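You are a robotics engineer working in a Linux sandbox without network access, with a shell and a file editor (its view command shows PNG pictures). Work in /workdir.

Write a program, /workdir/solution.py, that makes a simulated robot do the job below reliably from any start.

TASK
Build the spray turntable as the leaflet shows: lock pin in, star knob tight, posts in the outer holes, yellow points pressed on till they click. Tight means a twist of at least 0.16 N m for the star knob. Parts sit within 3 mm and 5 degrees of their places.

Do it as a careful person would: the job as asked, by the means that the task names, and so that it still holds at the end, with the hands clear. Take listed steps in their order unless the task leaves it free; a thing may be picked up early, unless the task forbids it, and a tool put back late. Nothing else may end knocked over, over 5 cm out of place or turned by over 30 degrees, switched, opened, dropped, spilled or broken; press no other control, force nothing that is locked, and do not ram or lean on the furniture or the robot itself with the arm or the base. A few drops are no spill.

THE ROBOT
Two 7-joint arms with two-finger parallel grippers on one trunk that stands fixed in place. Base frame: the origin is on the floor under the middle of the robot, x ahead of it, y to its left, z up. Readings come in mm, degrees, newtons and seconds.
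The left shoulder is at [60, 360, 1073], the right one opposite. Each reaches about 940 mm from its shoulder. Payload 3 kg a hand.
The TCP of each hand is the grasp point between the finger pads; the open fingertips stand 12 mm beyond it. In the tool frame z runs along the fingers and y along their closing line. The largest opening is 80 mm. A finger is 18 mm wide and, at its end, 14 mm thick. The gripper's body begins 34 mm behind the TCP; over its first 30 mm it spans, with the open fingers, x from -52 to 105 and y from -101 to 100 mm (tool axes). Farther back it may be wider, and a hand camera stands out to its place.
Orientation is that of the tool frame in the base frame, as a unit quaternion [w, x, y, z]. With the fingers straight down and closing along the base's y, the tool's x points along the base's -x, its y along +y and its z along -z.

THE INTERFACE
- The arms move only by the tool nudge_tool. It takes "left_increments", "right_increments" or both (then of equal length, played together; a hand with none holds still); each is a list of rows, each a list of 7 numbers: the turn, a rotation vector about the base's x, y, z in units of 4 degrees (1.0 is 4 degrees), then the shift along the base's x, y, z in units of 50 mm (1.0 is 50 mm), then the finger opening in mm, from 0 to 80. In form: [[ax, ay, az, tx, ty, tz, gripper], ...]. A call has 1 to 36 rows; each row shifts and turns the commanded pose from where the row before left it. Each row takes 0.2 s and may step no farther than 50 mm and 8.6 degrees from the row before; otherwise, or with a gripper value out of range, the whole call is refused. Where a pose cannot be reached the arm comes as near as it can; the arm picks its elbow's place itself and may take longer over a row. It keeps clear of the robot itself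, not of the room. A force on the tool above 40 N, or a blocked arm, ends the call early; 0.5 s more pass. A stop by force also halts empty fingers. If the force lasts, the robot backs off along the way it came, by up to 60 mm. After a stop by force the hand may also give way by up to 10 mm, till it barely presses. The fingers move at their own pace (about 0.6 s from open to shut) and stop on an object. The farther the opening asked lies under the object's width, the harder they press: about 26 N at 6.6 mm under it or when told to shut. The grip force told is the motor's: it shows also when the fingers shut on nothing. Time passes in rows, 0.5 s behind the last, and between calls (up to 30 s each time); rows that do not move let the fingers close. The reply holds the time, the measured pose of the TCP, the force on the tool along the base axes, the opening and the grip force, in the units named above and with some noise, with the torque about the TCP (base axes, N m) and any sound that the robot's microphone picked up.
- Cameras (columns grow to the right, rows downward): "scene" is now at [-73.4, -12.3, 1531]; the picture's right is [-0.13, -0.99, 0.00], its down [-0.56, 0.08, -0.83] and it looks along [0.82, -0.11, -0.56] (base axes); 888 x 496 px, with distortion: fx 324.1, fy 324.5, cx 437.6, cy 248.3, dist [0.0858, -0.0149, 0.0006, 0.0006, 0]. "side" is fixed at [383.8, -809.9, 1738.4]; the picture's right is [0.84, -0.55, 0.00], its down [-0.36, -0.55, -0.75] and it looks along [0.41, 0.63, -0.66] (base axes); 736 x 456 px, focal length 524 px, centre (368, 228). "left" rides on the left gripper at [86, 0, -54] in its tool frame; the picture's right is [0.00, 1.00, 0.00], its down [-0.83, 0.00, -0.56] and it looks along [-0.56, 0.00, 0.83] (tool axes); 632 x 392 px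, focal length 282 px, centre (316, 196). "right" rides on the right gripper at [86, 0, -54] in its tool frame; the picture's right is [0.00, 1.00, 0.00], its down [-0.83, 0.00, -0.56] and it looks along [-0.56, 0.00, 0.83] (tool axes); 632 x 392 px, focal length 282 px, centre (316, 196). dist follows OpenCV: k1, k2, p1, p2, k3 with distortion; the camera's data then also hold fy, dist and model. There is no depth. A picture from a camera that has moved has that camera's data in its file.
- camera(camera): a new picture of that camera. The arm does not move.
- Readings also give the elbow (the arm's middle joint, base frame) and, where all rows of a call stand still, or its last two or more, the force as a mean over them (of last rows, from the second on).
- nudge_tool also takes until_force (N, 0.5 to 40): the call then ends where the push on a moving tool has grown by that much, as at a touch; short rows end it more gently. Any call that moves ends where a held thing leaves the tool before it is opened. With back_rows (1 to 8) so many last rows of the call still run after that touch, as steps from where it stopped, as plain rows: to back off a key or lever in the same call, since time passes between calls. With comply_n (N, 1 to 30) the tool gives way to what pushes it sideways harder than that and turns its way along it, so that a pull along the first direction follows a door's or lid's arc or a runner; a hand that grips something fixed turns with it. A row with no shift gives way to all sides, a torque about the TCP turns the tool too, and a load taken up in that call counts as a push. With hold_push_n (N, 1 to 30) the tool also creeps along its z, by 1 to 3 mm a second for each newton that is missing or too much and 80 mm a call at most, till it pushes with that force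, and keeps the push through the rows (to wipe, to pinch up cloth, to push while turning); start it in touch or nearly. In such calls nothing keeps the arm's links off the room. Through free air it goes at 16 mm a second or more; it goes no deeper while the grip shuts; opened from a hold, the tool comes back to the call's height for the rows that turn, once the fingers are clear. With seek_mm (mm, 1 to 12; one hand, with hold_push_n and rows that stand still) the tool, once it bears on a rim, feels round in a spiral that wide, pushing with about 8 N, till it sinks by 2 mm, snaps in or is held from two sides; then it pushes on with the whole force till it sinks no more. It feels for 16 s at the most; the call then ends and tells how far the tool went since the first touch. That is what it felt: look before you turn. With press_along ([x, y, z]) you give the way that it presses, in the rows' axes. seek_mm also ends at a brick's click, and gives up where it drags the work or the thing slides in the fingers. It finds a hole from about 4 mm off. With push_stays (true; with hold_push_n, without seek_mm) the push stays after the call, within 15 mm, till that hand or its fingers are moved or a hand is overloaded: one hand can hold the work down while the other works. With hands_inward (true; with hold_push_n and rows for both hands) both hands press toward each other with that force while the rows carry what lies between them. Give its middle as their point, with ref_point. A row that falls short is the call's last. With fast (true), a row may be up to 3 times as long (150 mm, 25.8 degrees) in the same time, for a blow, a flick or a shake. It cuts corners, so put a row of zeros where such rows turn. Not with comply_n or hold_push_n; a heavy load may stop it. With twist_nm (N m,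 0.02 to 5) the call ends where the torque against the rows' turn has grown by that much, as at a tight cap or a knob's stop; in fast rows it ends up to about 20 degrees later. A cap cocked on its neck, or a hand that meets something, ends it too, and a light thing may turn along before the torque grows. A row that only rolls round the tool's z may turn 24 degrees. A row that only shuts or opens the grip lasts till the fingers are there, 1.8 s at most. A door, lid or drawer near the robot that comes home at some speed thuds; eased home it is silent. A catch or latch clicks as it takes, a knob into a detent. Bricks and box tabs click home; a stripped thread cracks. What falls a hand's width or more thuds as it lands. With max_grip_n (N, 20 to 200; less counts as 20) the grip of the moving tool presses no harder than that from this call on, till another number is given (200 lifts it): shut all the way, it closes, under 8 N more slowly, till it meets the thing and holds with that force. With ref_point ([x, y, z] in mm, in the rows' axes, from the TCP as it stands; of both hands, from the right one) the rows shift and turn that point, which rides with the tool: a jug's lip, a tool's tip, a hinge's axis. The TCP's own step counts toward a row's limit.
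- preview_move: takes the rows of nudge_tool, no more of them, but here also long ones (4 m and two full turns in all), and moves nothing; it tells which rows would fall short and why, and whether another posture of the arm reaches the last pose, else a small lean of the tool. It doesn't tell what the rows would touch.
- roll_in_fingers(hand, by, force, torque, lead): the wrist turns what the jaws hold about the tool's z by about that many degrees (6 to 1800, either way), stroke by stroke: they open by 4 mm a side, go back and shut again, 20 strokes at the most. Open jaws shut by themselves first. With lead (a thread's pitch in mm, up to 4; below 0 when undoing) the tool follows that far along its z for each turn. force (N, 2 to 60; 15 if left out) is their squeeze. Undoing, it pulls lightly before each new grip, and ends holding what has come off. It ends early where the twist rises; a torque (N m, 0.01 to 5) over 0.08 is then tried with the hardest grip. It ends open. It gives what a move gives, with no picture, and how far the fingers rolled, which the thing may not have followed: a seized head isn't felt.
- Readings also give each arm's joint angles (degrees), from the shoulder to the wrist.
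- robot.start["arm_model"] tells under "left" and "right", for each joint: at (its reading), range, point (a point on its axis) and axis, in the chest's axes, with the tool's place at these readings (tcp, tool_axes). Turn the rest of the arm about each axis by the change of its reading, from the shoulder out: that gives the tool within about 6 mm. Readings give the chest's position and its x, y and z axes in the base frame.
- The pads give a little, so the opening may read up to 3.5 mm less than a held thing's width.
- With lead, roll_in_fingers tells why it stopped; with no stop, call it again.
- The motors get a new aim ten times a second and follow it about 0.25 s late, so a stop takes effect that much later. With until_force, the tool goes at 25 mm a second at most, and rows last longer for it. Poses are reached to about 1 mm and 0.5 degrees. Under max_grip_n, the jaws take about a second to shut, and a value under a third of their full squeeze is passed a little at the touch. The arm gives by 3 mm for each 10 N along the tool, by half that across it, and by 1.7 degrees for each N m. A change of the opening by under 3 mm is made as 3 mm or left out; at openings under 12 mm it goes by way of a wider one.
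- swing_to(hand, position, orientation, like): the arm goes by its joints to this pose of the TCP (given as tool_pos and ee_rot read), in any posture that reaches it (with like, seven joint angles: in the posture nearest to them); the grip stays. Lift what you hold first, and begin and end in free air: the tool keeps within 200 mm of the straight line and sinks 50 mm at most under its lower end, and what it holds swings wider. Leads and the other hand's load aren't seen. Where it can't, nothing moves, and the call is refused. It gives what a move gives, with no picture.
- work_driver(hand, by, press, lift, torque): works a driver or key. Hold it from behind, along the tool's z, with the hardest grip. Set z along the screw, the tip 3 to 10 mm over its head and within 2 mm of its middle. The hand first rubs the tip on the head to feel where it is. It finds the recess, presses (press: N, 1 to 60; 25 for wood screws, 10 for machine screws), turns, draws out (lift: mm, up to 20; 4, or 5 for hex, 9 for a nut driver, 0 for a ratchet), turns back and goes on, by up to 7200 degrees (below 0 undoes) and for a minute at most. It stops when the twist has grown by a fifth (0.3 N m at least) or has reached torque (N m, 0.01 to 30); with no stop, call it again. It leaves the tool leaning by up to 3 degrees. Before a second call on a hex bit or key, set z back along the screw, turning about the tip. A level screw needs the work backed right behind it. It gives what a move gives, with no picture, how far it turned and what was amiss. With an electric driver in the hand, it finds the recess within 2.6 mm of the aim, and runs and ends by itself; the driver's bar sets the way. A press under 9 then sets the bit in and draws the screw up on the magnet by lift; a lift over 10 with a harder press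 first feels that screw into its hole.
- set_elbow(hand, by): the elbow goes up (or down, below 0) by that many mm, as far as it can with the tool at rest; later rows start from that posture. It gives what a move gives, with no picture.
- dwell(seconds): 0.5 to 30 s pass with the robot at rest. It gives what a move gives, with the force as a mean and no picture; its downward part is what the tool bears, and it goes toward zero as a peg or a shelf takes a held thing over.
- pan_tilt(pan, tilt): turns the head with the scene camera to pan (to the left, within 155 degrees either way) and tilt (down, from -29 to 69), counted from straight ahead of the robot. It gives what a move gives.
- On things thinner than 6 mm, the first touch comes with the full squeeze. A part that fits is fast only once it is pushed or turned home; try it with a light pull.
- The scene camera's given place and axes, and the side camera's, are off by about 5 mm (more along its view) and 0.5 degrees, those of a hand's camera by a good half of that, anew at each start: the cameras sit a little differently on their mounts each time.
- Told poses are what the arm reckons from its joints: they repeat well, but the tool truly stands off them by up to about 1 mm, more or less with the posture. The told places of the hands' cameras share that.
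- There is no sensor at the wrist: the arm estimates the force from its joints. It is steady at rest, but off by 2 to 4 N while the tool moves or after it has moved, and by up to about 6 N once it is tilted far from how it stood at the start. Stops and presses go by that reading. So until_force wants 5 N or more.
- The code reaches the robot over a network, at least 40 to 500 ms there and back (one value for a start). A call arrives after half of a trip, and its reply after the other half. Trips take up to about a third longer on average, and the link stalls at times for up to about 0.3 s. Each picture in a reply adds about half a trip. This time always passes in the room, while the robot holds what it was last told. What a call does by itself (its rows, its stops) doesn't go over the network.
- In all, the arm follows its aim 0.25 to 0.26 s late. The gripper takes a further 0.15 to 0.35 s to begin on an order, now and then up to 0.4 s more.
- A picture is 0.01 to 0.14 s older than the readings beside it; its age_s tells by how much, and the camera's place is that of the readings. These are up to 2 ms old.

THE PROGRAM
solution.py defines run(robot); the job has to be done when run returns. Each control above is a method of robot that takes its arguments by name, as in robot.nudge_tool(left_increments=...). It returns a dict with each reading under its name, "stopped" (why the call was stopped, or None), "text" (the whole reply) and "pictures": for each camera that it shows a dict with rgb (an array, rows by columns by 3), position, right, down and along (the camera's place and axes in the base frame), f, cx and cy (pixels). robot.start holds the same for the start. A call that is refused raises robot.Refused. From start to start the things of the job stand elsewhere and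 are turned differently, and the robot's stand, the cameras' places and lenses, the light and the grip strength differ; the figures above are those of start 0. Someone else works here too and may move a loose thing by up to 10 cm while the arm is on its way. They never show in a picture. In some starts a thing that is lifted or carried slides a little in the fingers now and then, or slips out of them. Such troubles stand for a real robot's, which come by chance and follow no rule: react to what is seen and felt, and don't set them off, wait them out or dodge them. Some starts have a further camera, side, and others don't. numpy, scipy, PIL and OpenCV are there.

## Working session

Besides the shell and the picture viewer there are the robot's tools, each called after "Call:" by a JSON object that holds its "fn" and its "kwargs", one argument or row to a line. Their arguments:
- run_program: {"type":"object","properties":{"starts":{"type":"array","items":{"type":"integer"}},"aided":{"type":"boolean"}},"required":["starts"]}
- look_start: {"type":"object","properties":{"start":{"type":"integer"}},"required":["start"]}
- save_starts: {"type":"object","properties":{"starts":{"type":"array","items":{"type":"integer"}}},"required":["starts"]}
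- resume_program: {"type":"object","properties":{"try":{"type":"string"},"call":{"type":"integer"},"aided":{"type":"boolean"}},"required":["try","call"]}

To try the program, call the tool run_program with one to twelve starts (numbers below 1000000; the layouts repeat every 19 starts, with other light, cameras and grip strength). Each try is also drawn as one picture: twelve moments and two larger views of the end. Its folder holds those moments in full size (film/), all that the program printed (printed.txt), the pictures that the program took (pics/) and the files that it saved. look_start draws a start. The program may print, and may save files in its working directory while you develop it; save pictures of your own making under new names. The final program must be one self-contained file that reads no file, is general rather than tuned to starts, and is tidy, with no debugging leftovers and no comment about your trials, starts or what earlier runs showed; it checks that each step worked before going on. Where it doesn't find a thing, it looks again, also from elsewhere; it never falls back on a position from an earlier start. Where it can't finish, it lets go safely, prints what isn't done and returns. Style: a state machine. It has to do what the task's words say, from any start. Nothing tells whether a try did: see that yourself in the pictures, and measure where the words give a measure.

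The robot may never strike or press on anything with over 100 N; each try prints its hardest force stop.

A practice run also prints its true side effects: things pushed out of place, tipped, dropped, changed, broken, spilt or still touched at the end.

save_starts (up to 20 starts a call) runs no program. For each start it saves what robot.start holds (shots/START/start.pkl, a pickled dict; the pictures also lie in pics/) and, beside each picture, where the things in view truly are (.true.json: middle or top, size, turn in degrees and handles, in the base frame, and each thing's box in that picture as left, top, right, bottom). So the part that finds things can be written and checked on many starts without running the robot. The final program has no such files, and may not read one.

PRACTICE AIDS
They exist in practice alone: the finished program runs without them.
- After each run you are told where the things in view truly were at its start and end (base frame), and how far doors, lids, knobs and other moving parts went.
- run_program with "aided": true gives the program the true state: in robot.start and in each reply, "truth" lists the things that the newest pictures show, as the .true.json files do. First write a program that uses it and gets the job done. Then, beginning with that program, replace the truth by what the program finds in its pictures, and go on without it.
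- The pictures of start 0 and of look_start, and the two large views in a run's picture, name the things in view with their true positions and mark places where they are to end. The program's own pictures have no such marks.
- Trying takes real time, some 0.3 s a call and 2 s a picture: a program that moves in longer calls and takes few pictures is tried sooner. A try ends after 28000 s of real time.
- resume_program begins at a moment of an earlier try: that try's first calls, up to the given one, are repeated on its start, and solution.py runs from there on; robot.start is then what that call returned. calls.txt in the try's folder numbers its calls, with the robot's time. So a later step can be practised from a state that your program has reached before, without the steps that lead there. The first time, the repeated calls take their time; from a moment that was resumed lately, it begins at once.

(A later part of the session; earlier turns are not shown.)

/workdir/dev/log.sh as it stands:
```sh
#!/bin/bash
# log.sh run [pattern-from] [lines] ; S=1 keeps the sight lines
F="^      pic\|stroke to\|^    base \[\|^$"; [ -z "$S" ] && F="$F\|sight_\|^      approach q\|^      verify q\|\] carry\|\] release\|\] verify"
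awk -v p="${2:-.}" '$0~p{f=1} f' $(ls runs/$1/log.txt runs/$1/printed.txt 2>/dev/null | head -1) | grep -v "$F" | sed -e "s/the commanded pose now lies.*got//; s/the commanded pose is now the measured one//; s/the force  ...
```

Call:
{"fn": "run_program", "kwargs": {
  "starts": [84,85,86,87,88,89,90,91,92,93,96,97]
}}

```text
start 84: the program ran to its end; ended at 1718 s after 1071 calls; force stops 0; side effects: none; picture: runs/027_start84/film.png
truly, at the start (base frame, mm): nylon roller middle [675.0, 300.0, 990.0], turned -89.0 degrees; nylon roller middle [675.0, 242.0, 990.0], turned -89.0 degrees; nylon roller middle [675.0, 184.0, 990.0], turned -89.0 degrees; nylon roller middle [675.0, 126.0, 990.0], turned -89.0 degrees; bronze bushing middle [745.0, 300.0, 996.0], turned -90.0 degrees; platter middle [880.0, 230.0, 994.0], turned -90.0 degrees; long arm middle [805.0, -480.0, 985.0], turned 0.0 degrees; short arm middle [770.0, -420.0, 985.0], turned 0.0 degrees; thick washer middle [745.0, 242.0, 985.0], turned -90.0 degrees; lock pin middle [745.0, 115.0, 1000.0], turned -90.0 degrees; riser post middle [670.0, -360.0, 999.0], turned -90.0 degrees; riser post middle [726.0, -360.0, 999.0], turned -90.0 degrees; riser post middle [782.0, -360.0, 999.0], turned -90.0 degrees; riser post middle [838.0, -360.0, 999.0], turned -90.0 degrees; star knob middle [745.0, 177.0, 989.0], turned -90.0 degrees; cone point middle [670.0, -297.0, 993.0], turned -90.0 degrees
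truly, at the end (base frame, mm): nylon roller middle [817.0, -85.0, 1008.0], turned 90.0 degrees; nylon roller middle [755.0, -23.0, 1008.0], turned 0.0 degrees; nylon roller middle [755.0, -147.0, 1008.0], turned 0.0 degrees; nylon roller middle [692.0, -84.0, 1008.0], turned -90.0 degrees; bronze bushing middle [754.0, -85.0, 1012.0], turned -115.0 degrees; platter middle [754.0, -85.0, 1040.0], turned -91.0 degrees; long arm middle [754.0, -85.0, 1048.0], turned 89.0 degrees; short arm middle [755.0, -85.0, 1048.0], turned 179.0 degrees; thick washer middle [755.0, -85.0, 1059.0], turned -56.0 degrees; lock pin middle [703.0, -136.0, 1023.0], turned -56.0 degrees; riser post middle [848.0, -87.0, 1065.0], turned 112.0 degrees; riser post middle [752.0, -218.0, 1065.0], turned -76.0 degrees; riser post middle [756.0, 46.0, 1065.0], turned -16.0 degrees; riser post middle [661.0, -83.0, 1065.0], turned -92.0 degrees; star knob middle [755.0, -85.0, 1075.0], turned -120.0 degrees; cone point middle [752.0, -218.0, 1097.0], turned -75.0 degrees
carry: DEV DROP of roller 1 in  at [61. -1. 70.]
no grasp suits the roller as it lies
no grasp suits the roller as it lies
approach: the long arm is not where it was
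carry: DEV DROP of washer on th at [ -4. 141. 107.]
the knob holds against 0.49 N m
the point stopped 8.6 mm short of its seat
carry: DEV DROP of point 4 clic at [-49. -76. 133.]
no grasp suits the point as it lies
the turntable is built

start 85: the program ran to its end; ended at 1484 s after 929 calls; force stops 0; side effects: none; picture: runs/027_start85/film.png
truly, at the start (base frame, mm): nylon roller middle [525.0, 300.0, 990.0], turned -89.0 degrees; nylon roller middle [525.0, 242.0, 990.0], turned -89.0 degrees; nylon roller middle [525.0, 184.0, 990.0], turned -89.0 degrees; nylon roller middle [525.0, 126.0, 990.0], turned -89.0 degrees; bronze bushing middle [595.0, 300.0, 996.0], turned -90.0 degrees; platter middle [730.0, 230.0, 994.0], turned -90.0 degrees; long arm middle [655.0, -480.0, 985.0], turned 0.0 degrees; short arm middle [620.0, -420.0, 985.0], turned 0.0 degrees; thick washer middle [595.0, 242.0, 985.0], turned -90.0 degrees; lock pin middle [595.0, 115.0, 1000.0], turned -90.0 degrees; riser post middle [520.0, -360.0, 999.0], turned -90.0 degrees; riser post middle [576.0, -360.0, 999.0], turned -90.0 degrees; riser post middle [632.0, -360.0, 999.0], turned -90.0 degrees; riser post middle [688.0, -360.0, 999.0], turned -90.0 degrees; star knob middle [595.0, 177.0, 989.0], turned -90.0 degrees; cone point middle [520.0, -297.0, 993.0], turned -90.0 degrees
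truly, at the end (base frame, mm): nylon roller middle [605.0, -147.0, 1008.0], turned 179.0 degrees; nylon roller middle [543.0, -85.0, 1008.0], turned -90.0 degrees; nylon roller middle [605.0, -23.0, 1008.0], turned 0.0 degrees; nylon roller middle [667.0, -85.0, 1008.0], turned 90.0 degrees; bronze bushing middle [605.0, -85.0, 1012.0], turned -136.0 degrees; platter middle [605.0, -86.0, 1040.0], turned -92.0 degrees; long arm middle [605.0, -86.0, 1049.0], turned 88.0 degrees; short arm middle [605.0, -86.0, 1048.0], turned -2.0 degrees; thick washer middle [606.0, -85.0, 1059.0], turned -118.0 degrees; lock pin middle [553.0, -136.0, 1023.0], turned -101.0 degrees; riser post middle [609.0, 47.0, 1065.0], turned -47.0 degrees; riser post middle [510.0, -82.0, 1065.0], turned -62.0 degrees; riser post middle [698.0, -89.0, 1065.0], turned -167.0 degrees; riser post middle [600.0, -218.0, 1066.0], turned -77.0 degrees; star knob middle [605.0, -85.0, 1075.0], turned -112.0 degrees; cone point middle [698.0, -89.0, 1097.0], turned -63.0 degrees
carry: DEV DROP of platter on t at [-13. 137. 107.]
carry: DEV DROP of star knob ti at [ -2.  34. 121.]
the knob holds against 0.37 N m
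carry: DEV DROP of point 2 clic at [ -4.  40. 135.]
the turntable is built

start 86: the program ran to its end; ended at 1316 s after 772 calls; force stops 0; side effects: tt roller2 on the floor; picture: runs/027_start86/film.png
truly, at the start (base frame, mm): nylon roller middle [525.0, 250.0, 990.0], turned -89.0 degrees; nylon roller middle [525.0, 192.0, 990.0], turned -89.0 degrees; nylon roller middle [525.0, 134.0, 990.0], turned -89.0 degrees; nylon roller middle [525.0, 76.0, 990.0], turned -89.0 degrees; bronze bushing middle [595.0, 250.0, 996.0], turned -90.0 degrees; platter middle [730.0, 180.0, 994.0], turned -90.0 degrees; long arm middle [655.0, -530.0, 985.0], turned 0.0 degrees; short arm middle [620.0, -470.0, 985.0], turned 0.0 degrees; thick washer middle [595.0, 192.0, 985.0], turned -90.0 degrees; lock pin middle [595.0, 65.0, 1000.0], turned -90.0 degrees; riser post middle [520.0, -410.0, 999.0], turned -90.0 degrees; riser post middle [576.0, -410.0, 999.0], turned -90.0 degrees; riser post middle [632.0, -410.0, 999.0], turned -90.0 degrees; riser post middle [688.0, -410.0, 999.0], turned -90.0 degrees; star knob middle [595.0, 127.0, 989.0], turned -90.0 degrees; cone point middle [520.0, -347.0, 993.0], turned -90.0 degrees
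truly, at the end (base frame, mm): nylon roller middle [605.0, -198.0, 1008.0], turned 180.0 degrees; nylon roller middle [667.0, -135.0, 1008.0], turned -90.0 degrees; nylon roller middle [287.0, 221.0, 13.0], turned -118.0 degrees; nylon roller middle [605.0, -73.0, 1008.0], turned 0.0 degrees; bronze bushing middle [595.0, 250.0, 996.0], turned -90.0 degrees; platter middle [730.0, 180.0, 994.0], turned -90.0 degrees; long arm middle [655.0, -530.0, 985.0], turned 0.0 degrees; short arm middle [620.0, -470.0, 985.0], turned 0.0 degrees; thick washer middle [595.0, 192.0, 985.0], turned -90.0 degrees; lock pin middle [595.0, 65.0, 1000.0], turned -90.0 degrees; riser post middle [520.0, -410.0, 999.0], turned -90.0 degrees; riser post middle [576.0, -410.0, 999.0], turned -90.0 degrees; riser post middle [632.0, -410.0, 999.0], turned -90.0 degrees; riser post middle [688.0, -410.0, 999.0], turned -90.0 degrees; star knob middle [595.0, 127.0, 989.0], turned -90.0 degrees; cone point middle [520.0, -347.0, 993.0], turned -90.0 degrees
carry: DEV DROP of roller 1 in  at [11. 77. 73.]
approach: the roller is not where it was
no grasp suits the roller as it lies
no grasp suits the roller as it lies
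no grasp suits the roller as it lies
no grasp suits the roller as it lies
no grasp suits the roller as it lies
no grasp suits the roller as it lies
no grasp suits the roller as it lies
no grasp suits the roller as it lies
no grasp suits the roller as it lies
no grasp suits the roller as it lies
no grasp suits the roller as it lies
no grasp suits the roller as it lies
no grasp suits the roller as it lies
no grasp suits the roller as it lies
giving up: roller 4 in its fork did not work in 14 tries
not done: roller 4 in its fork; bushing on the spindle; platter on the

start 87: the program ran to its end; ended at 1618 s after 1027 calls; force stops 0; side effects: none; picture: runs/027_start87/film.png
truly, at the start (base frame, mm): nylon roller middle [675.0, 350.0, 990.0], turned -89.0 degrees; nylon roller middle [675.0, 292.0, 990.0], turned -89.0 degrees; nylon roller middle [675.0, 234.0, 990.0], turned -89.0 degrees; nylon roller middle [675.0, 176.0, 990.0], turned -89.0 degrees; bronze bushing middle [745.0, 350.0, 996.0], turned -90.0 degrees; platter middle [880.0, 280.0, 994.0], turned -90.0 degrees; long arm middle [805.0, -430.0, 985.0], turned 0.0 degrees; short arm middle [770.0, -370.0, 985.0], turned 0.0 degrees; thick washer middle [745.0, 292.0, 985.0], turned -90.0 degrees; lock pin middle [745.0, 165.0, 1000.0], turned -90.0 degrees; riser post middle [670.0, -310.0, 999.0], turned -90.0 degrees; riser post middle [726.0, -310.0, 999.0], turned -90.0 degrees; riser post middle [782.0, -310.0, 999.0], turned -90.0 degrees; riser post middle [838.0, -310.0, 999.0], turned -90.0 degrees; star knob middle [745.0, 227.0, 989.0], turned -90.0 degrees; cone point middle [670.0, -247.0, 993.0], turned -90.0 degrees
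truly, at the end (base frame, mm): nylon roller middle [816.0, -35.0, 1008.0], turned 90.0 degrees; nylon roller middle [755.0, 27.0, 1008.0], turned 0.0 degrees; nylon roller middle [692.0, -35.0, 1008.0], turned -90.0 degrees; nylon roller middle [755.0, -98.0, 1008.0], turned -180.0 degrees; bronze bushing middle [754.0, -35.0, 1012.0], turned -114.0 degrees; platter middle [755.0, -36.0, 1040.0], turned -90.0 degrees; long arm middle [755.0, -35.0, 1049.0], turned 90.0 degrees; short arm middle [755.0, -35.0, 1048.0], turned 179.0 degrees; thick washer middle [755.0, -35.0, 1059.0], turned -124.0 degrees; lock pin middle [703.0, -87.0, 1023.0], turned -104.0 degrees; riser post middle [754.0, -168.0, 1066.0], turned -76.0 degrees; riser post middle [849.0, -37.0, 1065.0], turned -58.0 degrees; riser post middle [756.0, 96.0, 1066.0], turned -106.0 degrees; riser post middle [661.0, -34.0, 1065.0], turned -91.0 degrees; star knob middle [755.0, -35.0, 1075.0], turned -47.0 degrees; cone point middle [754.0, -168.0, 1097.0], turned -83.0 degrees
carry: DEV DROP of roller 4 in  at [-71. 149.  40.]
carry: DEV DROP of star knob ti at [ -4. 102. 115.]
the knob holds against 0.41 N m
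carry: DEV DROP of point 4 clic at [-95.   1. 135.]
the turntable is built

start 88: the program ran to its end; ended at 3074 s after 1784 calls; force stops 0; side effects: tt tip3 on the floor; picture: runs/027_start88/film.png
truly, at the start (base frame, mm): nylon roller middle [625.0, 350.0, 990.0], turned -89.0 degrees; nylon roller middle [625.0, 292.0, 990.0], turned -89.0 degrees; nylon roller middle [625.0, 234.0, 990.0], turned -89.0 degrees; nylon roller middle [625.0, 176.0, 990.0], turned -89.0 degrees; bronze bushing middle [695.0, 350.0, 996.0], turned -90.0 degrees; platter middle [830.0, 280.0, 994.0], turned -90.0 degrees; long arm middle [755.0, -430.0, 985.0], turned 0.0 degrees; short arm middle [720.0, -370.0, 985.0], turned 0.0 degrees; thick washer middle [695.0, 292.0, 985.0], turned -90.0 degrees; lock pin middle [695.0, 165.0, 1000.0], turned -90.0 degrees; riser post middle [620.0, -310.0, 999.0], turned -90.0 degrees; riser post middle [676.0, -310.0, 999.0], turned -90.0 degrees; riser post middle [732.0, -310.0, 999.0], turned -90.0 degrees; riser post middle [788.0, -310.0, 999.0], turned -90.0 degrees; star knob middle [695.0, 227.0, 989.0], turned -90.0 degrees; cone point middle [620.0, -247.0, 993.0], turned -90.0 degrees
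truly, at the end (base frame, mm): nylon roller middle [705.0, 26.0, 1008.0], turned 180.0 degrees; nylon roller middle [705.0, -97.0, 1008.0], turned 0.0 degrees; nylon roller middle [643.0, -35.0, 1008.0], turned 90.0 degrees; nylon roller middle [767.0, -35.0, 1008.0], turned 90.0 degrees; bronze bushing middle [705.0, -35.0, 1012.0], turned -124.0 degrees; platter middle [705.0, -35.0, 1040.0], turned -91.0 degrees; long arm middle [705.0, -35.0, 1049.0], turned 89.0 degrees; short arm middle [705.0, -35.0, 1049.0], turned 179.0 degrees; thick washer middle [705.0, -35.0, 1060.0], turned -4.0 degrees; lock pin middle [653.0, -86.0, 1023.0], turned -100.0 degrees; riser post middle [799.0, -37.0, 1066.0], turned -5.0 degrees; riser post middle [610.0, -34.0, 1066.0], turned -60.0 degrees; riser post middle [703.0, -166.0, 1066.0], turned -75.0 degrees; riser post middle [706.0, 97.0, 1066.0], turned -61.0 degrees; star knob middle [705.0, -35.0, 1075.0], turned 37.0 degrees; cone point middle [799.0, -37.0, 1097.0], turned -76.0 degrees
approach: the platter is not where it was
approach: the platter is not where it was
carry: DEV DROP of platter on t at [-14.  76. 133.]
carry: DEV DROP of washer on th at [ -5. 164. 102.]
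the knob holds against 1.13 N m
carry: DEV DROP of point 4 clic at [-21. -86. 149.]
no grasp suits the point as it lies
approach: the point is not where it was
approach: the point is not where it was
survey: the left arm did not reach its pose
approach: the point is not where it was
no grasp suits the point as it lies
approach: the point is not where it was
giving up: point 4 clicked on did not work in 14 tries
not done: point 4 clicked on

start 89: the program ran to its end; ended at 1490 s after 901 calls; force stops 0; side effects: tt tip0 on the floor; picture: runs/027_start89/film.png
truly, at the start (base frame, mm): nylon roller middle [675.0, 350.0, 990.0], turned -89.0 degrees; nylon roller middle [675.0, 292.0, 990.0], turned -89.0 degrees; nylon roller middle [675.0, 234.0, 990.0], turned -89.0 degrees; nylon roller middle [675.0, 176.0, 990.0], turned -89.0 degrees; bronze bushing middle [745.0, 350.0, 996.0], turned -90.0 degrees; platter middle [880.0, 280.0, 994.0], turned -90.0 degrees; long arm middle [805.0, -430.0, 985.0], turned 0.0 degrees; short arm middle [770.0, -370.0, 985.0], turned 0.0 degrees; thick washer middle [745.0, 292.0, 985.0], turned -90.0 degrees; lock pin middle [745.0, 165.0, 1000.0], turned -90.0 degrees; riser post middle [670.0, -310.0, 999.0], turned -90.0 degrees; riser post middle [726.0, -310.0, 999.0], turned -90.0 degrees; riser post middle [782.0, -310.0, 999.0], turned -90.0 degrees; riser post middle [838.0, -310.0, 999.0], turned -90.0 degrees; star knob middle [745.0, 227.0, 989.0], turned -90.0 degrees; cone point middle [670.0, -247.0, 993.0], turned -90.0 degrees
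truly, at the end (base frame, mm): nylon roller middle [817.0, -35.0, 1008.0], turned 90.0 degrees; nylon roller middle [693.0, -36.0, 1008.0], turned 90.0 degrees; nylon roller middle [755.0, 27.0, 1008.0], turned 0.0 degrees; nylon roller middle [755.0, -97.0, 1008.0], turned 0.0 degrees; bronze bushing middle [755.0, -36.0, 1012.0], turned -115.0 degrees; platter middle [756.0, -36.0, 1040.0], turned -91.0 degrees; long arm middle [634.0, -247.0, 988.0], turned 45.0 degrees; short arm middle [770.0, -370.0, 985.0], turned 0.0 degrees; thick washer middle [745.0, 292.0, 985.0], turned -90.0 degrees; lock pin middle [703.0, -87.0, 1023.0], turned -106.0 degrees; riser post middle [670.0, -310.0, 999.0], turned -90.0 degrees; riser post middle [726.0, -310.0, 999.0], turned -90.0 degrees; riser post middle [782.0, -310.0, 999.0], turned -90.0 degrees; riser post middle [838.0, -310.0, 999.0], turned -90.0 degrees; star knob middle [745.0, 227.0, 989.0], turned -90.0 degrees; cone point middle [319.0, -359.0, 9.0], turned -73.0 degrees
carry: DEV DROP of roller 2 in  at [-33. 173.  74.]
no grasp suits the roller as it lies
approach: the long arm is not where it was
no grasp suits the long arm as it lies
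carry: DEV DROP of long arm in  at [ -6. -64. 128.]
no grasp suits the long arm as it lies
no grasp suits the long arm as it lies
no grasp suits the long arm as it lies
no grasp suits the long arm as it lies
no grasp suits the long arm as it lies
no grasp suits the long arm as it lies
no grasp suits the long arm as it lies
no grasp suits the long arm as it lies
no grasp suits the long arm as it lies
no grasp suits the long arm as it lies
no grasp suits the long arm as it lies
giving up: long arm in the hub did not work in 14 tries
not done: long arm in the hub; short arm in the hub; washer on the spi

start 90: the program ran to its end; ended at 1739 s after 955 calls; force stops 1, the hardest at 40 N; side effects: none; picture: runs/027_start90/film.png
truly, at the start (base frame, mm): nylon roller middle [525.0, 250.0, 990.0], turned -89.0 degrees; nylon roller middle [525.0, 192.0, 990.0], turned -89.0 degrees; nylon roller middle [525.0, 134.0, 990.0], turned -89.0 degrees; nylon roller middle [525.0, 76.0, 990.0], turned -89.0 degrees; bronze bushing middle [595.0, 250.0, 996.0], turned -90.0 degrees; platter middle [730.0, 180.0, 994.0], turned -90.0 degrees; long arm middle [655.0, -530.0, 985.0], turned 0.0 degrees; short arm middle [620.0, -470.0, 985.0], turned 0.0 degrees; thick washer middle [595.0, 192.0, 985.0], turned -90.0 degrees; lock pin middle [595.0, 65.0, 1000.0], turned -90.0 degrees; riser post middle [520.0, -410.0, 999.0], turned -90.0 degrees; riser post middle [576.0, -410.0, 999.0], turned -90.0 degrees; riser post middle [632.0, -410.0, 999.0], turned -90.0 degrees; riser post middle [688.0, -410.0, 999.0], turned -90.0 degrees; star knob middle [595.0, 127.0, 989.0], turned -90.0 degrees; cone point middle [520.0, -347.0, 993.0],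 turned -90.0 degrees
truly, at the end (base frame, mm): nylon roller middle [605.0, -197.0, 1008.0], turned 0.0 degrees; nylon roller middle [543.0, -135.0, 1008.0], turned -90.0 degrees; nylon roller middle [605.0, -74.0, 1008.0], turned -180.0 degrees; nylon roller middle [667.0, -135.0, 1008.0], turned -90.0 degrees; bronze bushing middle [605.0, -135.0, 1012.0], turned -112.0 degrees; platter middle [605.0, -135.0, 1040.0], turned -90.0 degrees; long arm middle [596.0, -390.0, 1002.0], turned 117.0 degrees; short arm middle [621.0, -472.0, 985.0], turned 1.0 degrees; thick washer middle [595.0, 192.0, 985.0], turned -90.0 degrees; lock pin middle [553.0, -187.0, 1023.0], turned -120.0 degrees; riser post middle [520.0, -410.0, 999.0], turned -90.0 degrees; riser post middle [575.0, -409.0, 999.0], turned -84.0 degrees; riser post middle [636.0, -414.0, 1004.0], turned -79.0 degrees; riser post middle [688.0, -410.0, 999.0], turned -90.0 degrees; star knob middle [541.0, 78.0, 992.0], turned -120.0 degrees; cone point middle [520.0, -347.0, 993.0], turned -90.0 degrees
carry: stopped in row 5 (right hand): the force on the tool passed its
carry: DEV DROP of roller 4 in  at [-62.  21.  67.]
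carry: DEV DROP of long arm in  at [  52. -212.  140.]
no grasp suits the long arm as it lies
no grasp suits the long arm as it lies
no grasp suits the long arm as it lies
no grasp suits the long arm as it lies
no grasp suits the long arm as it lies
no grasp suits the long arm as it lies
no grasp suits the long arm as it lies
no grasp suits the long arm as it lies
no grasp suits the long arm as it lies
no grasp suits the long arm as it lies
no grasp suits the long arm as it lies
no grasp suits the long arm as it lies
no grasp suits the long arm as it lies
giving up: long arm in the hub did not work in 14 tries
not done: long arm in the hub; short arm in the hub; washer on the spi

start 91: the program ran to its end; ended at 2420 s after 1462 calls; force stops 0; side effects: none; picture: runs/027_start91/film.png
truly, at the start (base frame, mm): nylon roller middle [625.0, 300.0, 990.0], turned -89.0 degrees; nylon roller middle [625.0, 242.0, 990.0], turned -89.0 degrees; nylon roller middle [625.0, 184.0, 990.0], turned -89.0 degrees; nylon roller middle [625.0, 126.0, 990.0], turned -89.0 degrees; bronze bushing middle [695.0, 300.0, 996.0], turned -90.0 degrees; platter middle [830.0, 230.0, 994.0], turned -90.0 degrees; long arm middle [755.0, -480.0, 985.0], turned 0.0 degrees; short arm middle [720.0, -420.0, 985.0], turned 0.0 degrees; thick washer middle [695.0, 242.0, 985.0], turned -90.0 degrees; lock pin middle [695.0, 115.0, 1000.0], turned -90.0 degrees; riser post middle [620.0, -360.0, 999.0], turned -90.0 degrees; riser post middle [676.0, -360.0, 999.0], turned -90.0 degrees; riser post middle [732.0, -360.0, 999.0], turned -90.0 degrees; riser post middle [788.0, -360.0, 999.0], turned -90.0 degrees; star knob middle [695.0, 177.0, 989.0],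 turned -90.0 degrees; cone point middle [620.0, -297.0, 993.0], turned -90.0 degrees
truly, at the end (base frame, mm): nylon roller middle [643.0, -85.0, 1008.0], turned -90.0 degrees; nylon roller middle [705.0, -23.0, 1008.0], turned 180.0 degrees; nylon roller middle [705.0, -147.0, 1008.0], turned 1.0 degrees; nylon roller middle [767.0, -85.0, 1008.0], turned -91.0 degrees; bronze bushing middle [705.0, -85.0, 1012.0], turned -118.0 degrees; platter middle [705.0, -84.0, 1040.0], turned -90.0 degrees; long arm middle [705.0, -85.0, 1049.0], turned 90.0 degrees; short arm middle [705.0, -85.0, 1048.0], turned 179.0 degrees; thick washer middle [705.0, -85.0, 1059.0], turned -55.0 degrees; lock pin middle [653.0, -136.0, 1023.0], turned -125.0 degrees; riser post middle [704.0, 47.0, 1066.0], turned -63.0 degrees; riser post middle [707.0, -216.0, 1066.0], turned -77.0 degrees; riser post middle [799.0, -86.0, 1065.0], turned 179.0 degrees; riser post middle [611.0, -83.0, 1066.0], turned -61.0 degrees; star knob middle [705.0, -85.0, 1075.0], turned -79.0 degrees; cone point middle [799.0, -86.0, 1097.0], turned -88.0 degrees
carry: DEV DROP of roller 2 in  at [-45. 247.  55.]
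carry: DEV DROP of washer on th at [ -3.  47. 115.]
no grasp suits the washer as it lies
no grasp suits the washer as it lies
no grasp suits the washer as it lies
no grasp suits the washer as it lies
no grasp suits the washer as it lies
the knob holds against 0.66 N m
carry: the part has left the fingers
no grasp suits the post as it lies
carry: DEV DROP of point 1 clic at [ 81. -21. 138.]
no grasp suits the point as it lies
no grasp suits the point as it lies
no grasp suits the point as it lies
survey: it found no way there; nothing moved
no grasp suits the point as it lies
no grasp suits the point as it lies
no grasp suits the point as it lies
no grasp suits the point as it lies
no grasp suits the point as it lies
no grasp suits the point as it lies
no grasp suits the point as it lies
no grasp suits the point as it lies
no grasp suits the point as it lies
no grasp suits the point as it lies
no grasp suits the point as it lies
giving up: point 4 clicked on did not work in 14 tries
not done: point 4 clicked on

start 92: the program ran to its end; ended at 1641 s after 847 calls; force stops 0; side effects: none; picture: runs/027_start92/film.png
truly, at the start (base frame, mm): nylon roller middle [575.0, 400.0, 990.0], turned -89.0 degrees; nylon roller middle [575.0, 342.0, 990.0], turned -89.0 degrees; nylon roller middle [575.0, 284.0, 990.0], turned -89.0 degrees; nylon roller middle [575.0, 226.0, 990.0], turned -89.0 degrees; bronze bushing middle [645.0, 400.0, 996.0], turned -90.0 degrees; platter middle [780.0, 330.0, 994.0], turned -90.0 degrees; long arm middle [705.0, -380.0, 985.0], turned 0.0 degrees; short arm middle [670.0, -320.0, 985.0], turned 0.0 degrees; thick washer middle [645.0, 342.0, 985.0], turned -90.0 degrees; lock pin middle [645.0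, 215.0, 1000.0], turned -90.0 degrees; riser post middle [570.0, -260.0, 999.0], turned -90.0 degrees; riser post middle [626.0, -260.0, 999.0], turned -90.0 degrees; riser post middle [682.0, -260.0, 999.0], turned -90.0 degrees; riser post middle [738.0, -260.0, 999.0], turned -90.0 degrees; star knob middle [645.0, 277.0, 989.0], turned -90.0 degrees; cone point middle [570.0, -197.0, 993.0], turned -90.0 degrees
truly, at the end (base frame, mm): nylon roller middle [655.0, 77.0, 1008.0], turned -179.0 degrees; nylon roller middle [716.0, 15.0, 1008.0], turned 90.0 degrees; nylon roller middle [655.0, -46.0, 1008.0], turned 0.0 degrees; nylon roller middle [593.0, 15.0, 1008.0], turned 90.0 degrees; bronze bushing middle [655.0, 15.0, 1012.0], turned -128.0 degrees; platter middle [655.0, 14.0, 1040.0], turned -90.0 degrees; long arm middle [654.0, 15.0, 1049.0], turned 90.0 degrees; short arm middle [655.0, 14.0, 1049.0], turned -179.0 degrees; thick washer middle [655.0, 16.0, 1059.0], turned -122.0 degrees; lock pin middle [603.0, -37.0, 1023.0], turned -89.0 degrees; riser post middle [749.0, 16.0, 1065.0], turned -78.0 degrees; riser post middle [653.0, 146.0, 1066.0], turned -57.0 degrees; riser post middle [655.0, -117.0, 1066.0], turned -165.0 degrees; riser post middle [560.0, 13.0, 1065.0], turned -71.0 degrees; star knob middle [655.0, 15.0, 1075.0], turned -74.0 degrees; cone point middle [749.0, 16.0, 1097.0], turned 109.0 degrees
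carry: DEV DROP of platter on t at [-10.  46. 132.]
carry: DEV DROP of short arm in at [-40.  -5. 124.]
no grasp suits the short arm as it lies
drag: the right arm did not reach its pose
the knob holds against 0.47 N m
carry: DEV DROP of point 1 clic at [ 57. -42. 137.]
the turntable is built

start 93: the program ran to its end; ended at 1945 s after 1047 calls; force stops 0; side effects: tt long on the floor; tt tip0 on the floor; picture: runs/027_start93/film.png
truly, at the start (base frame, mm): nylon roller middle [575.0, 300.0, 990.0], turned -89.0 degrees; nylon roller middle [575.0, 242.0, 990.0], turned -89.0 degrees; nylon roller middle [575.0, 184.0, 990.0], turned -89.0 degrees; nylon roller middle [575.0, 126.0, 990.0], turned -89.0 degrees; bronze bushing middle [645.0, 300.0, 996.0], turned -90.0 degrees; platter middle [780.0, 230.0, 994.0], turned -90.0 degrees; long arm middle [705.0, -480.0, 985.0], turned 0.0 degrees; short arm middle [670.0, -420.0, 985.0], turned 0.0 degrees; thick washer middle [645.0, 242.0, 985.0], turned -90.0 degrees; lock pin middle [645.0, 115.0, 1000.0], turned -90.0 degrees; riser post middle [570.0, -360.0, 999.0], turned -90.0 degrees; riser post middle [626.0, -360.0, 999.0], turned -90.0 degrees; riser post middle [682.0, -360.0, 999.0], turned -90.0 degrees; riser post middle [738.0, -360.0, 999.0], turned -90.0 degrees; star knob middle [645.0, 177.0, 989.0], turned -90.0 degrees; cone point middle [570.0, -297.0, 993.0], turned -90.0 degrees
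truly, at the end (base frame, mm): nylon roller middle [655.0, -22.0, 1008.0], turned 0.0 degrees; nylon roller middle [592.0, -85.0, 1008.0], turned -86.0 degrees; nylon roller middle [655.0, -148.0, 1008.0], turned 0.0 degrees; nylon roller middle [718.0, -85.0, 1008.0], turned -90.0 degrees; bronze bushing middle [655.0, -85.0, 1012.0], turned -108.0 degrees; platter middle [654.0, -85.0, 1040.0], turned -90.0 degrees; long arm middle [4.0, -536.0, 9.0], turned -89.0 degrees; short arm middle [670.0, -420.0, 985.0], turned 0.0 degrees; thick washer middle [645.0, 242.0, 985.0], turned -90.0 degrees; lock pin middle [603.0, -136.0, 1023.0], turned -78.0 degrees; riser post middle [570.0, -360.0, 999.0], turned -90.0 degrees; riser post middle [626.0, -360.0, 999.0], turned -90.0 degrees; riser post middle [682.0, -360.0, 999.0], turned -90.0 degrees; riser post middle [738.0, -360.0, 999.0], turned -90.0 degrees; star knob middle [645.0, 177.0, 989.0], turned -90.0 degrees; cone point middle [370.0, 146.0, 9.0], turned 76.0 degrees
carry: DEV DROP of roller 4 in  at [-69. 138.  40.]
carry: DEV DROP of long arm in  at [-15. -14. 121.]
no grasp suits the long arm as it lies
no grasp suits the long arm as it lies
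no grasp suits the long arm as it lies
giving up: long arm in the hub did not work in 14 tries
not done: long arm in the hub; short arm in the hub; washer on the spi

start 96: the program ran to its end; ended at 2151 s after 1095 calls; force stops 0; side effects: none; picture: runs/027_start96/film.png
truly, at the start (base frame, mm): nylon roller middle [525.0, 350.0, 990.0], turned -89.0 degrees; nylon roller middle [525.0, 292.0, 990.0], turned -89.0 degrees; nylon roller middle [525.0, 234.0, 990.0], turned -89.0 degrees; nylon roller middle [525.0, 176.0, 990.0], turned -89.0 degrees; bronze bushing middle [595.0, 350.0, 996.0], turned -90.0 degrees; platter middle [730.0, 280.0, 994.0], turned -90.0 degrees; long arm middle [655.0, -430.0, 985.0], turned 0.0 degrees; short arm middle [620.0, -370.0, 985.0], turned 0.0 degrees; thick washer middle [595.0, 292.0, 985.0], turned -90.0 degrees; lock pin middle [595.0, 165.0, 1000.0], turned -90.0 degrees; riser post middle [520.0, -310.0, 999.0], turned -90.0 degrees; riser post middle [576.0, -310.0, 999.0], turned -90.0 degrees; riser post middle [632.0, -310.0, 999.0], turned -90.0 degrees; riser post middle [688.0, -310.0, 999.0], turned -90.0 degrees; star knob middle [595.0, 227.0, 989.0], turned -90.0 degrees; cone point middle [520.0, -247.0, 993.0], turned -90.0 degrees
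truly, at the end (base frame, mm): nylon roller middle [668.0, -35.0, 1008.0], turned 90.0 degrees; nylon roller middle [543.0, -35.0, 1008.0], turned -90.0 degrees; nylon roller middle [605.0, 27.0, 1008.0], turned 0.0 degrees; nylon roller middle [605.0, -98.0, 1008.0], turned 0.0 degrees; bronze bushing middle [605.0, -35.0, 1012.0], turned -125.0 degrees; platter middle [606.0, -35.0, 1040.0], turned -91.0 degrees; long arm middle [606.0, -35.0, 1049.0], turned 89.0 degrees; short arm middle [605.0, -35.0, 1048.0], turned -2.0 degrees; thick washer middle [605.0, -35.0, 1059.0], turned -127.0 degrees; lock pin middle [553.0, -86.0, 1023.0], turned -79.0 degrees; riser post middle [699.0, -38.0, 1065.0], turned -167.0 degrees; riser post middle [602.0, -167.0, 1066.0], turned -76.0 degrees; riser post middle [690.0, -145.0, 986.0], turned -29.0 degrees; riser post middle [608.0, 97.0, 1066.0], turned 91.0 degrees; star knob middle [605.0, -35.0, 1075.0], turned -110.0 degrees; cone point middle [520.0, -247.0, 993.0], turned -90.0 degrees
carry: DEV DROP of roller 2 in  at [-4. 68. 67.]
the knob holds against 0.36 N m
carry: the part has left the fingers
carry: DEV DROP of post 2 in it at [ 41. -66. 113.]
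no grasp suits the post as it lies
no grasp suits the post as it lies
no grasp suits the post as it lies
no grasp suits the post as it lies
no grasp suits the post as it lies
no grasp suits the post as it lies
no grasp suits the post as it lies
no grasp suits the post as it lies
no grasp suits the post as it lies
no grasp suits the post as it lies
no grasp suits the post as it lies
no grasp suits the post as it lies
no grasp suits the post as it lies
no grasp suits the post as it lies
giving up: post 4 in its outer hole did not work in 14 tries
not done: post 4 in its outer hole; point 1 clicked on; point 2 clicke

start 97: the program ran to its end; ended at 1362 s after 781 calls; force stops 0; side effects: none; picture: runs/027_start97/film.png
truly, at the start (base frame, mm): nylon roller middle [513.0, -230.0, 990.0], turned -134.0 degrees; nylon roller middle [472.0, -271.0, 990.0], turned -134.0 degrees; nylon roller middle [431.0, -312.0, 990.0], turned -134.0 degrees; nylon roller middle [390.0, -353.0, 990.0], turned -134.0 degrees; bronze bushing middle [562.0, -279.0, 996.0], turned -135.0 degrees; platter middle [608.0, -424.0, 994.0], turned -135.0 degrees; long arm middle [53.0, -873.0, 985.0], turned -45.0 degrees; short arm middle [71.0, -806.0, 985.0], turned -45.0 degrees; thick washer middle [521.0, -320.0, 985.0], turned -135.0 degrees; lock pin middle [431.0, -410.0, 1000.0], turned -135.0 degrees; riser post middle [42.0, -693.0, 999.0], turned -135.0 degrees; riser post middle [82.0, -733.0, 999.0], turned -135.0 degrees; riser post middle [122.0, -772.0, 999.0], turned -135.0 degrees; riser post middle [161.0, -812.0, 999.0], turned -135.0 degrees; star knob middle [475.0, -366.0, 989.0], turned -135.0 degrees; cone point middle [87.0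, -648.0, 993.0], turned -135.0 degrees
truly, at the end (base frame, mm): nylon roller middle [253.0, -603.0, 1008.0], turned 135.0 degrees; nylon roller middle [341.0, -515.0, 1008.0], turned -45.0 degrees; nylon roller middle [341.0, -603.0, 1008.0], turned -135.0 degrees; nylon roller middle [253.0, -514.0, 1008.0], turned -135.0 degrees; bronze bushing middle [298.0, -559.0, 1012.0], turned 173.0 degrees; platter middle [298.0, -558.0, 1040.0], turned -135.0 degrees; long arm middle [298.0, -558.0, 1049.0], turned 45.0 degrees; short arm middle [298.0, -558.0, 1048.0], turned -45.0 degrees; thick washer middle [298.0, -558.0, 1059.0], turned 177.0 degrees; lock pin middle [224.0, -559.0, 1023.0], turned -174.0 degrees; riser post middle [231.0, -493.0, 1065.0], turned -90.0 degrees; riser post middle [391.0, -465.0, 1066.0], turned -56.0 degrees; riser post middle [364.0, -624.0, 1066.0], turned -45.0 degrees; riser post middle [205.0, -651.0, 1066.0], turned -148.0 degrees; star knob middle [297.0, -559.0, 1075.0], turned -119.0 degrees; cone point middle [205.0, -651.0, 1097.0], turned -89.0 degrees
verify: the roller is not seen to be home
carry: DEV DROP of platter on t at [ 65. 163. 140.]
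no grasp suits the lock pin as it lies
carry: DEV DROP of short arm in at [  49. -150.  106.]
the knob holds against 0.62 N m
carry: DEV DROP of point 3 clic at [  -7. -156.  135.]
the turntable is built
```

```bash
cd /workdir; for d in runs/01[5-9]_* runs/024_* runs/027_*; do [ -f $d/log.txt ] && awk -v d=${d#runs/} '/choose ==/{s=$0; sub(/.*== /,"",s); sub(/:.*/,"",s)} /^\[/{st=$4; t=$2} /held thing left/{r=$0; sub(/.*stopped in /,"",r); sub(/ \(.*/,"",r); p=$0; sub(/.*\] \[[0-9]/,"",p); n=split($0,a,"\\["); o=o"\n     "s" after "st" "r" ["a[n-1]} END{if(o)print d, o}' $d/log.txt; done | cut -c1-150; ls runs | wc -l
```

```text
018_start41 
     platter on the bushing after grasp row 3 [730.0, 330.2, 1017.7] 
     platter on the bushing after grasp row 3 [734.2, 329.9, 1017.1] 
018_start43 
     star knob tight after grasp row 4 [730.0, -79.4, 1108.3] 
     star knob tight after grasp row 1 [746.8, -62.0, 1103.1] 
018_start52 
     lock pin in after grasp row 6 [572.4, -69.5, 1091.1] 
018_start55 
     post 4 in its outer hole after grasp row 2 [683.4, -360.1, 1037.3] 
019_start40 
     platter on the bushing after grasp row 3 [608.2, -423.2, 1017.0] 
     point 4 clicked on after grasp row 4 [137.8, -592.7, 1095.2] 
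019_start46 
     post 4 in its outer hole after grasp row 3 [805.3, -306.3, 1057.7] 
019_start59 
     star knob tight after grasp row 7 [297.6, -566.5, 1111.6] 
     star knob tight after grasp row 10 [303.1, -563.2, 1107.9] 
019_start61 
     star knob tight after put_away row 2 [596.5, -50.0, 1107.3] 
     star knob tight after grasp row 4 [601.1, -32.9, 1108.8] 
     star knob tight after grasp row 2 [601.2, -33.1, 1109.5] 
     star knob tight after grasp row 3 [605.8, -34.9, 1109.1] 
     star knob tight after grasp row 5 [604.7, -33.7, 1109.4] 
024_start67 
     bushing on the spindle after grasp row 4 [597.1, 172.1, 1046.1] 
024_start68 
     platter on the bushing after align row 3 [752.6, -33.5, 1055.5] 
024_start71 
     platter on the bushing after grasp row 17 [594.6, -53.7, 1109.0] 
027_start96 
     post 1 in its outer hole after grasp row 9 [677.1, -126.5, 1063.5] 
84
```

```bash
cd /workdir; S=1 dev/log.sh 027_start90 "roller 1" 40 | grep -v pushed_base | cut -c1-260
```

```text
[62 t84 c0.4] choose == roller 1 in its fork: right cost 1.3 grip [3. 0. 0.] yaw 0 lean 0 -> yaw 0 lean 0
 approach q0.66 d [-0.87 -0.61 0. ] r [ 0. 0. -1.23]
[65 t114 c0.2] approach 
[70 t122 c0.0] grasp w 27.2 gf 27 q [ 39. 20. 4. 104. -2. 56. 45.]
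[73 t127 c0.1] carry 
 sight_held q0.71 d [-0.28 -0.01 0. ] r [-0. 0.32 0.05]
 sight_host q0.29 d [-0.56 -0.85 -0.19] r [-0. 0. -0.01]
[79 t132 c0.1] align inhand [ 0.07 -0. 0.11 -0. 0.32 -0.05] seat [-0.56 -0.86 -0.19]
 sight_held q0.00 d [ 0. -0. 0.] r [-0. 0. -0.]
 sight_held q0.05 d [-10.86 -0.62 5.7 ] r [-0.05 2.57 0.02]
 sight_held q0.08 d [-12.1 -0.42 9.66] r [-0.03 2.31 -0. ]
[81 t137 c0.3] insert inhand [ 0.07 -0. 0.11 -0. 0.32 -0.05] seat [-0.56 -0.86 -0.19] at [0.34 0.12 0.26] q [ 23. 20. -3. 100. 1. 59. 19.]
[85 t144 c0.0] release 
 sight_host q0.32 d [-0.37 -0.78 -0.17] r [-0. 0. -0.01]
 verify q0.64 d [-0.04 0.12 0.37] r [-0.01 0.17 -0.29]
done: roller 1 in its fork
[86 t144 c0.1] verify 
[86 t144 c0.1] choose == roller 2 in its fork: right cost 1.4 grip [3. 0. 0.] yaw 0 lean 0 -> yaw 90 lean 0
 approach q0.69 d [-0.41 -0.74 0. ] r [ 0. 0. -1.17]
[89 t148 c0.2] approach 
[97 t160 c0.0] grasp w 27.2 gf 27 q [41. 27. 6. 93. -4. 60. 49.]
[100 t165 c0.1] carry 
 sight_held q0.67 d [-0. -0.46 -0.37] r [-0.58 0. 0.02]
 sight_held q0.69 d [-0. -0.57 -0.31] r [-0.56 0. 0.19]
 sight_host q0.30 d [-0.52 -0.94 -0.15] r [ 0. -0. -0.]
[102 t166 c0.2] align inhand [ 0.29 0. 0.46 -0. 0.58 -0.02] seat [-0.52 -0.94 -0.14]
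 sight_held q0.00 d [ 0. -0. 0.] r [-0. 0. -0.]
 sight_held q0.00 d [-0.04 4.44 4.04] r [8. 0.04 0.03]
 sight_held q0.00 d [-0.08 10.23 6.71] r [40. 0.2 0.17]
[104 t171 c0.2] insert inhand [ 0.29 0. 0.46 -0. 0.58 -0.02] seat [-0.52 -0.94 -0.14] at [0.26 0.6 0.26] q [ 16. 15. 12. 108. -3. 57. -60.]
[108 t177 c0.0] release 
 sight_host q0.31 d [-0.5 -0.73 -0.16] r [ 0. -0. -0.01]
 verify q0.70 d [ 0.57 -0.41 0.39] r [-0.43 -0.01 0.21]
done: roller 2 in its fork
[109 t177 c0.1] verify 
[109 t177 c0.1] choose == roller 3 in its fork: right cost 2.1 grip [2.95 0. 0.52] yaw 1 lean 10 -> yaw 90 lean 10
 approach q0.72 d [-0.32 -0.63 0. ] r [ 0. 0. -1.37]
[112 t182 c0.2] approach 
[118 t191 c0.0] grasp w 27.2 gf 27 q [ 46. 32. 7. 87. -14. 56. 60.]
 #121 [] ['row 5 (right hand): the force on the tool passed its limit at 40 N (the readings are from after the stop); '] [541.4, 116.4, 1020.5] [1.2, -0.5, -0.1]
```

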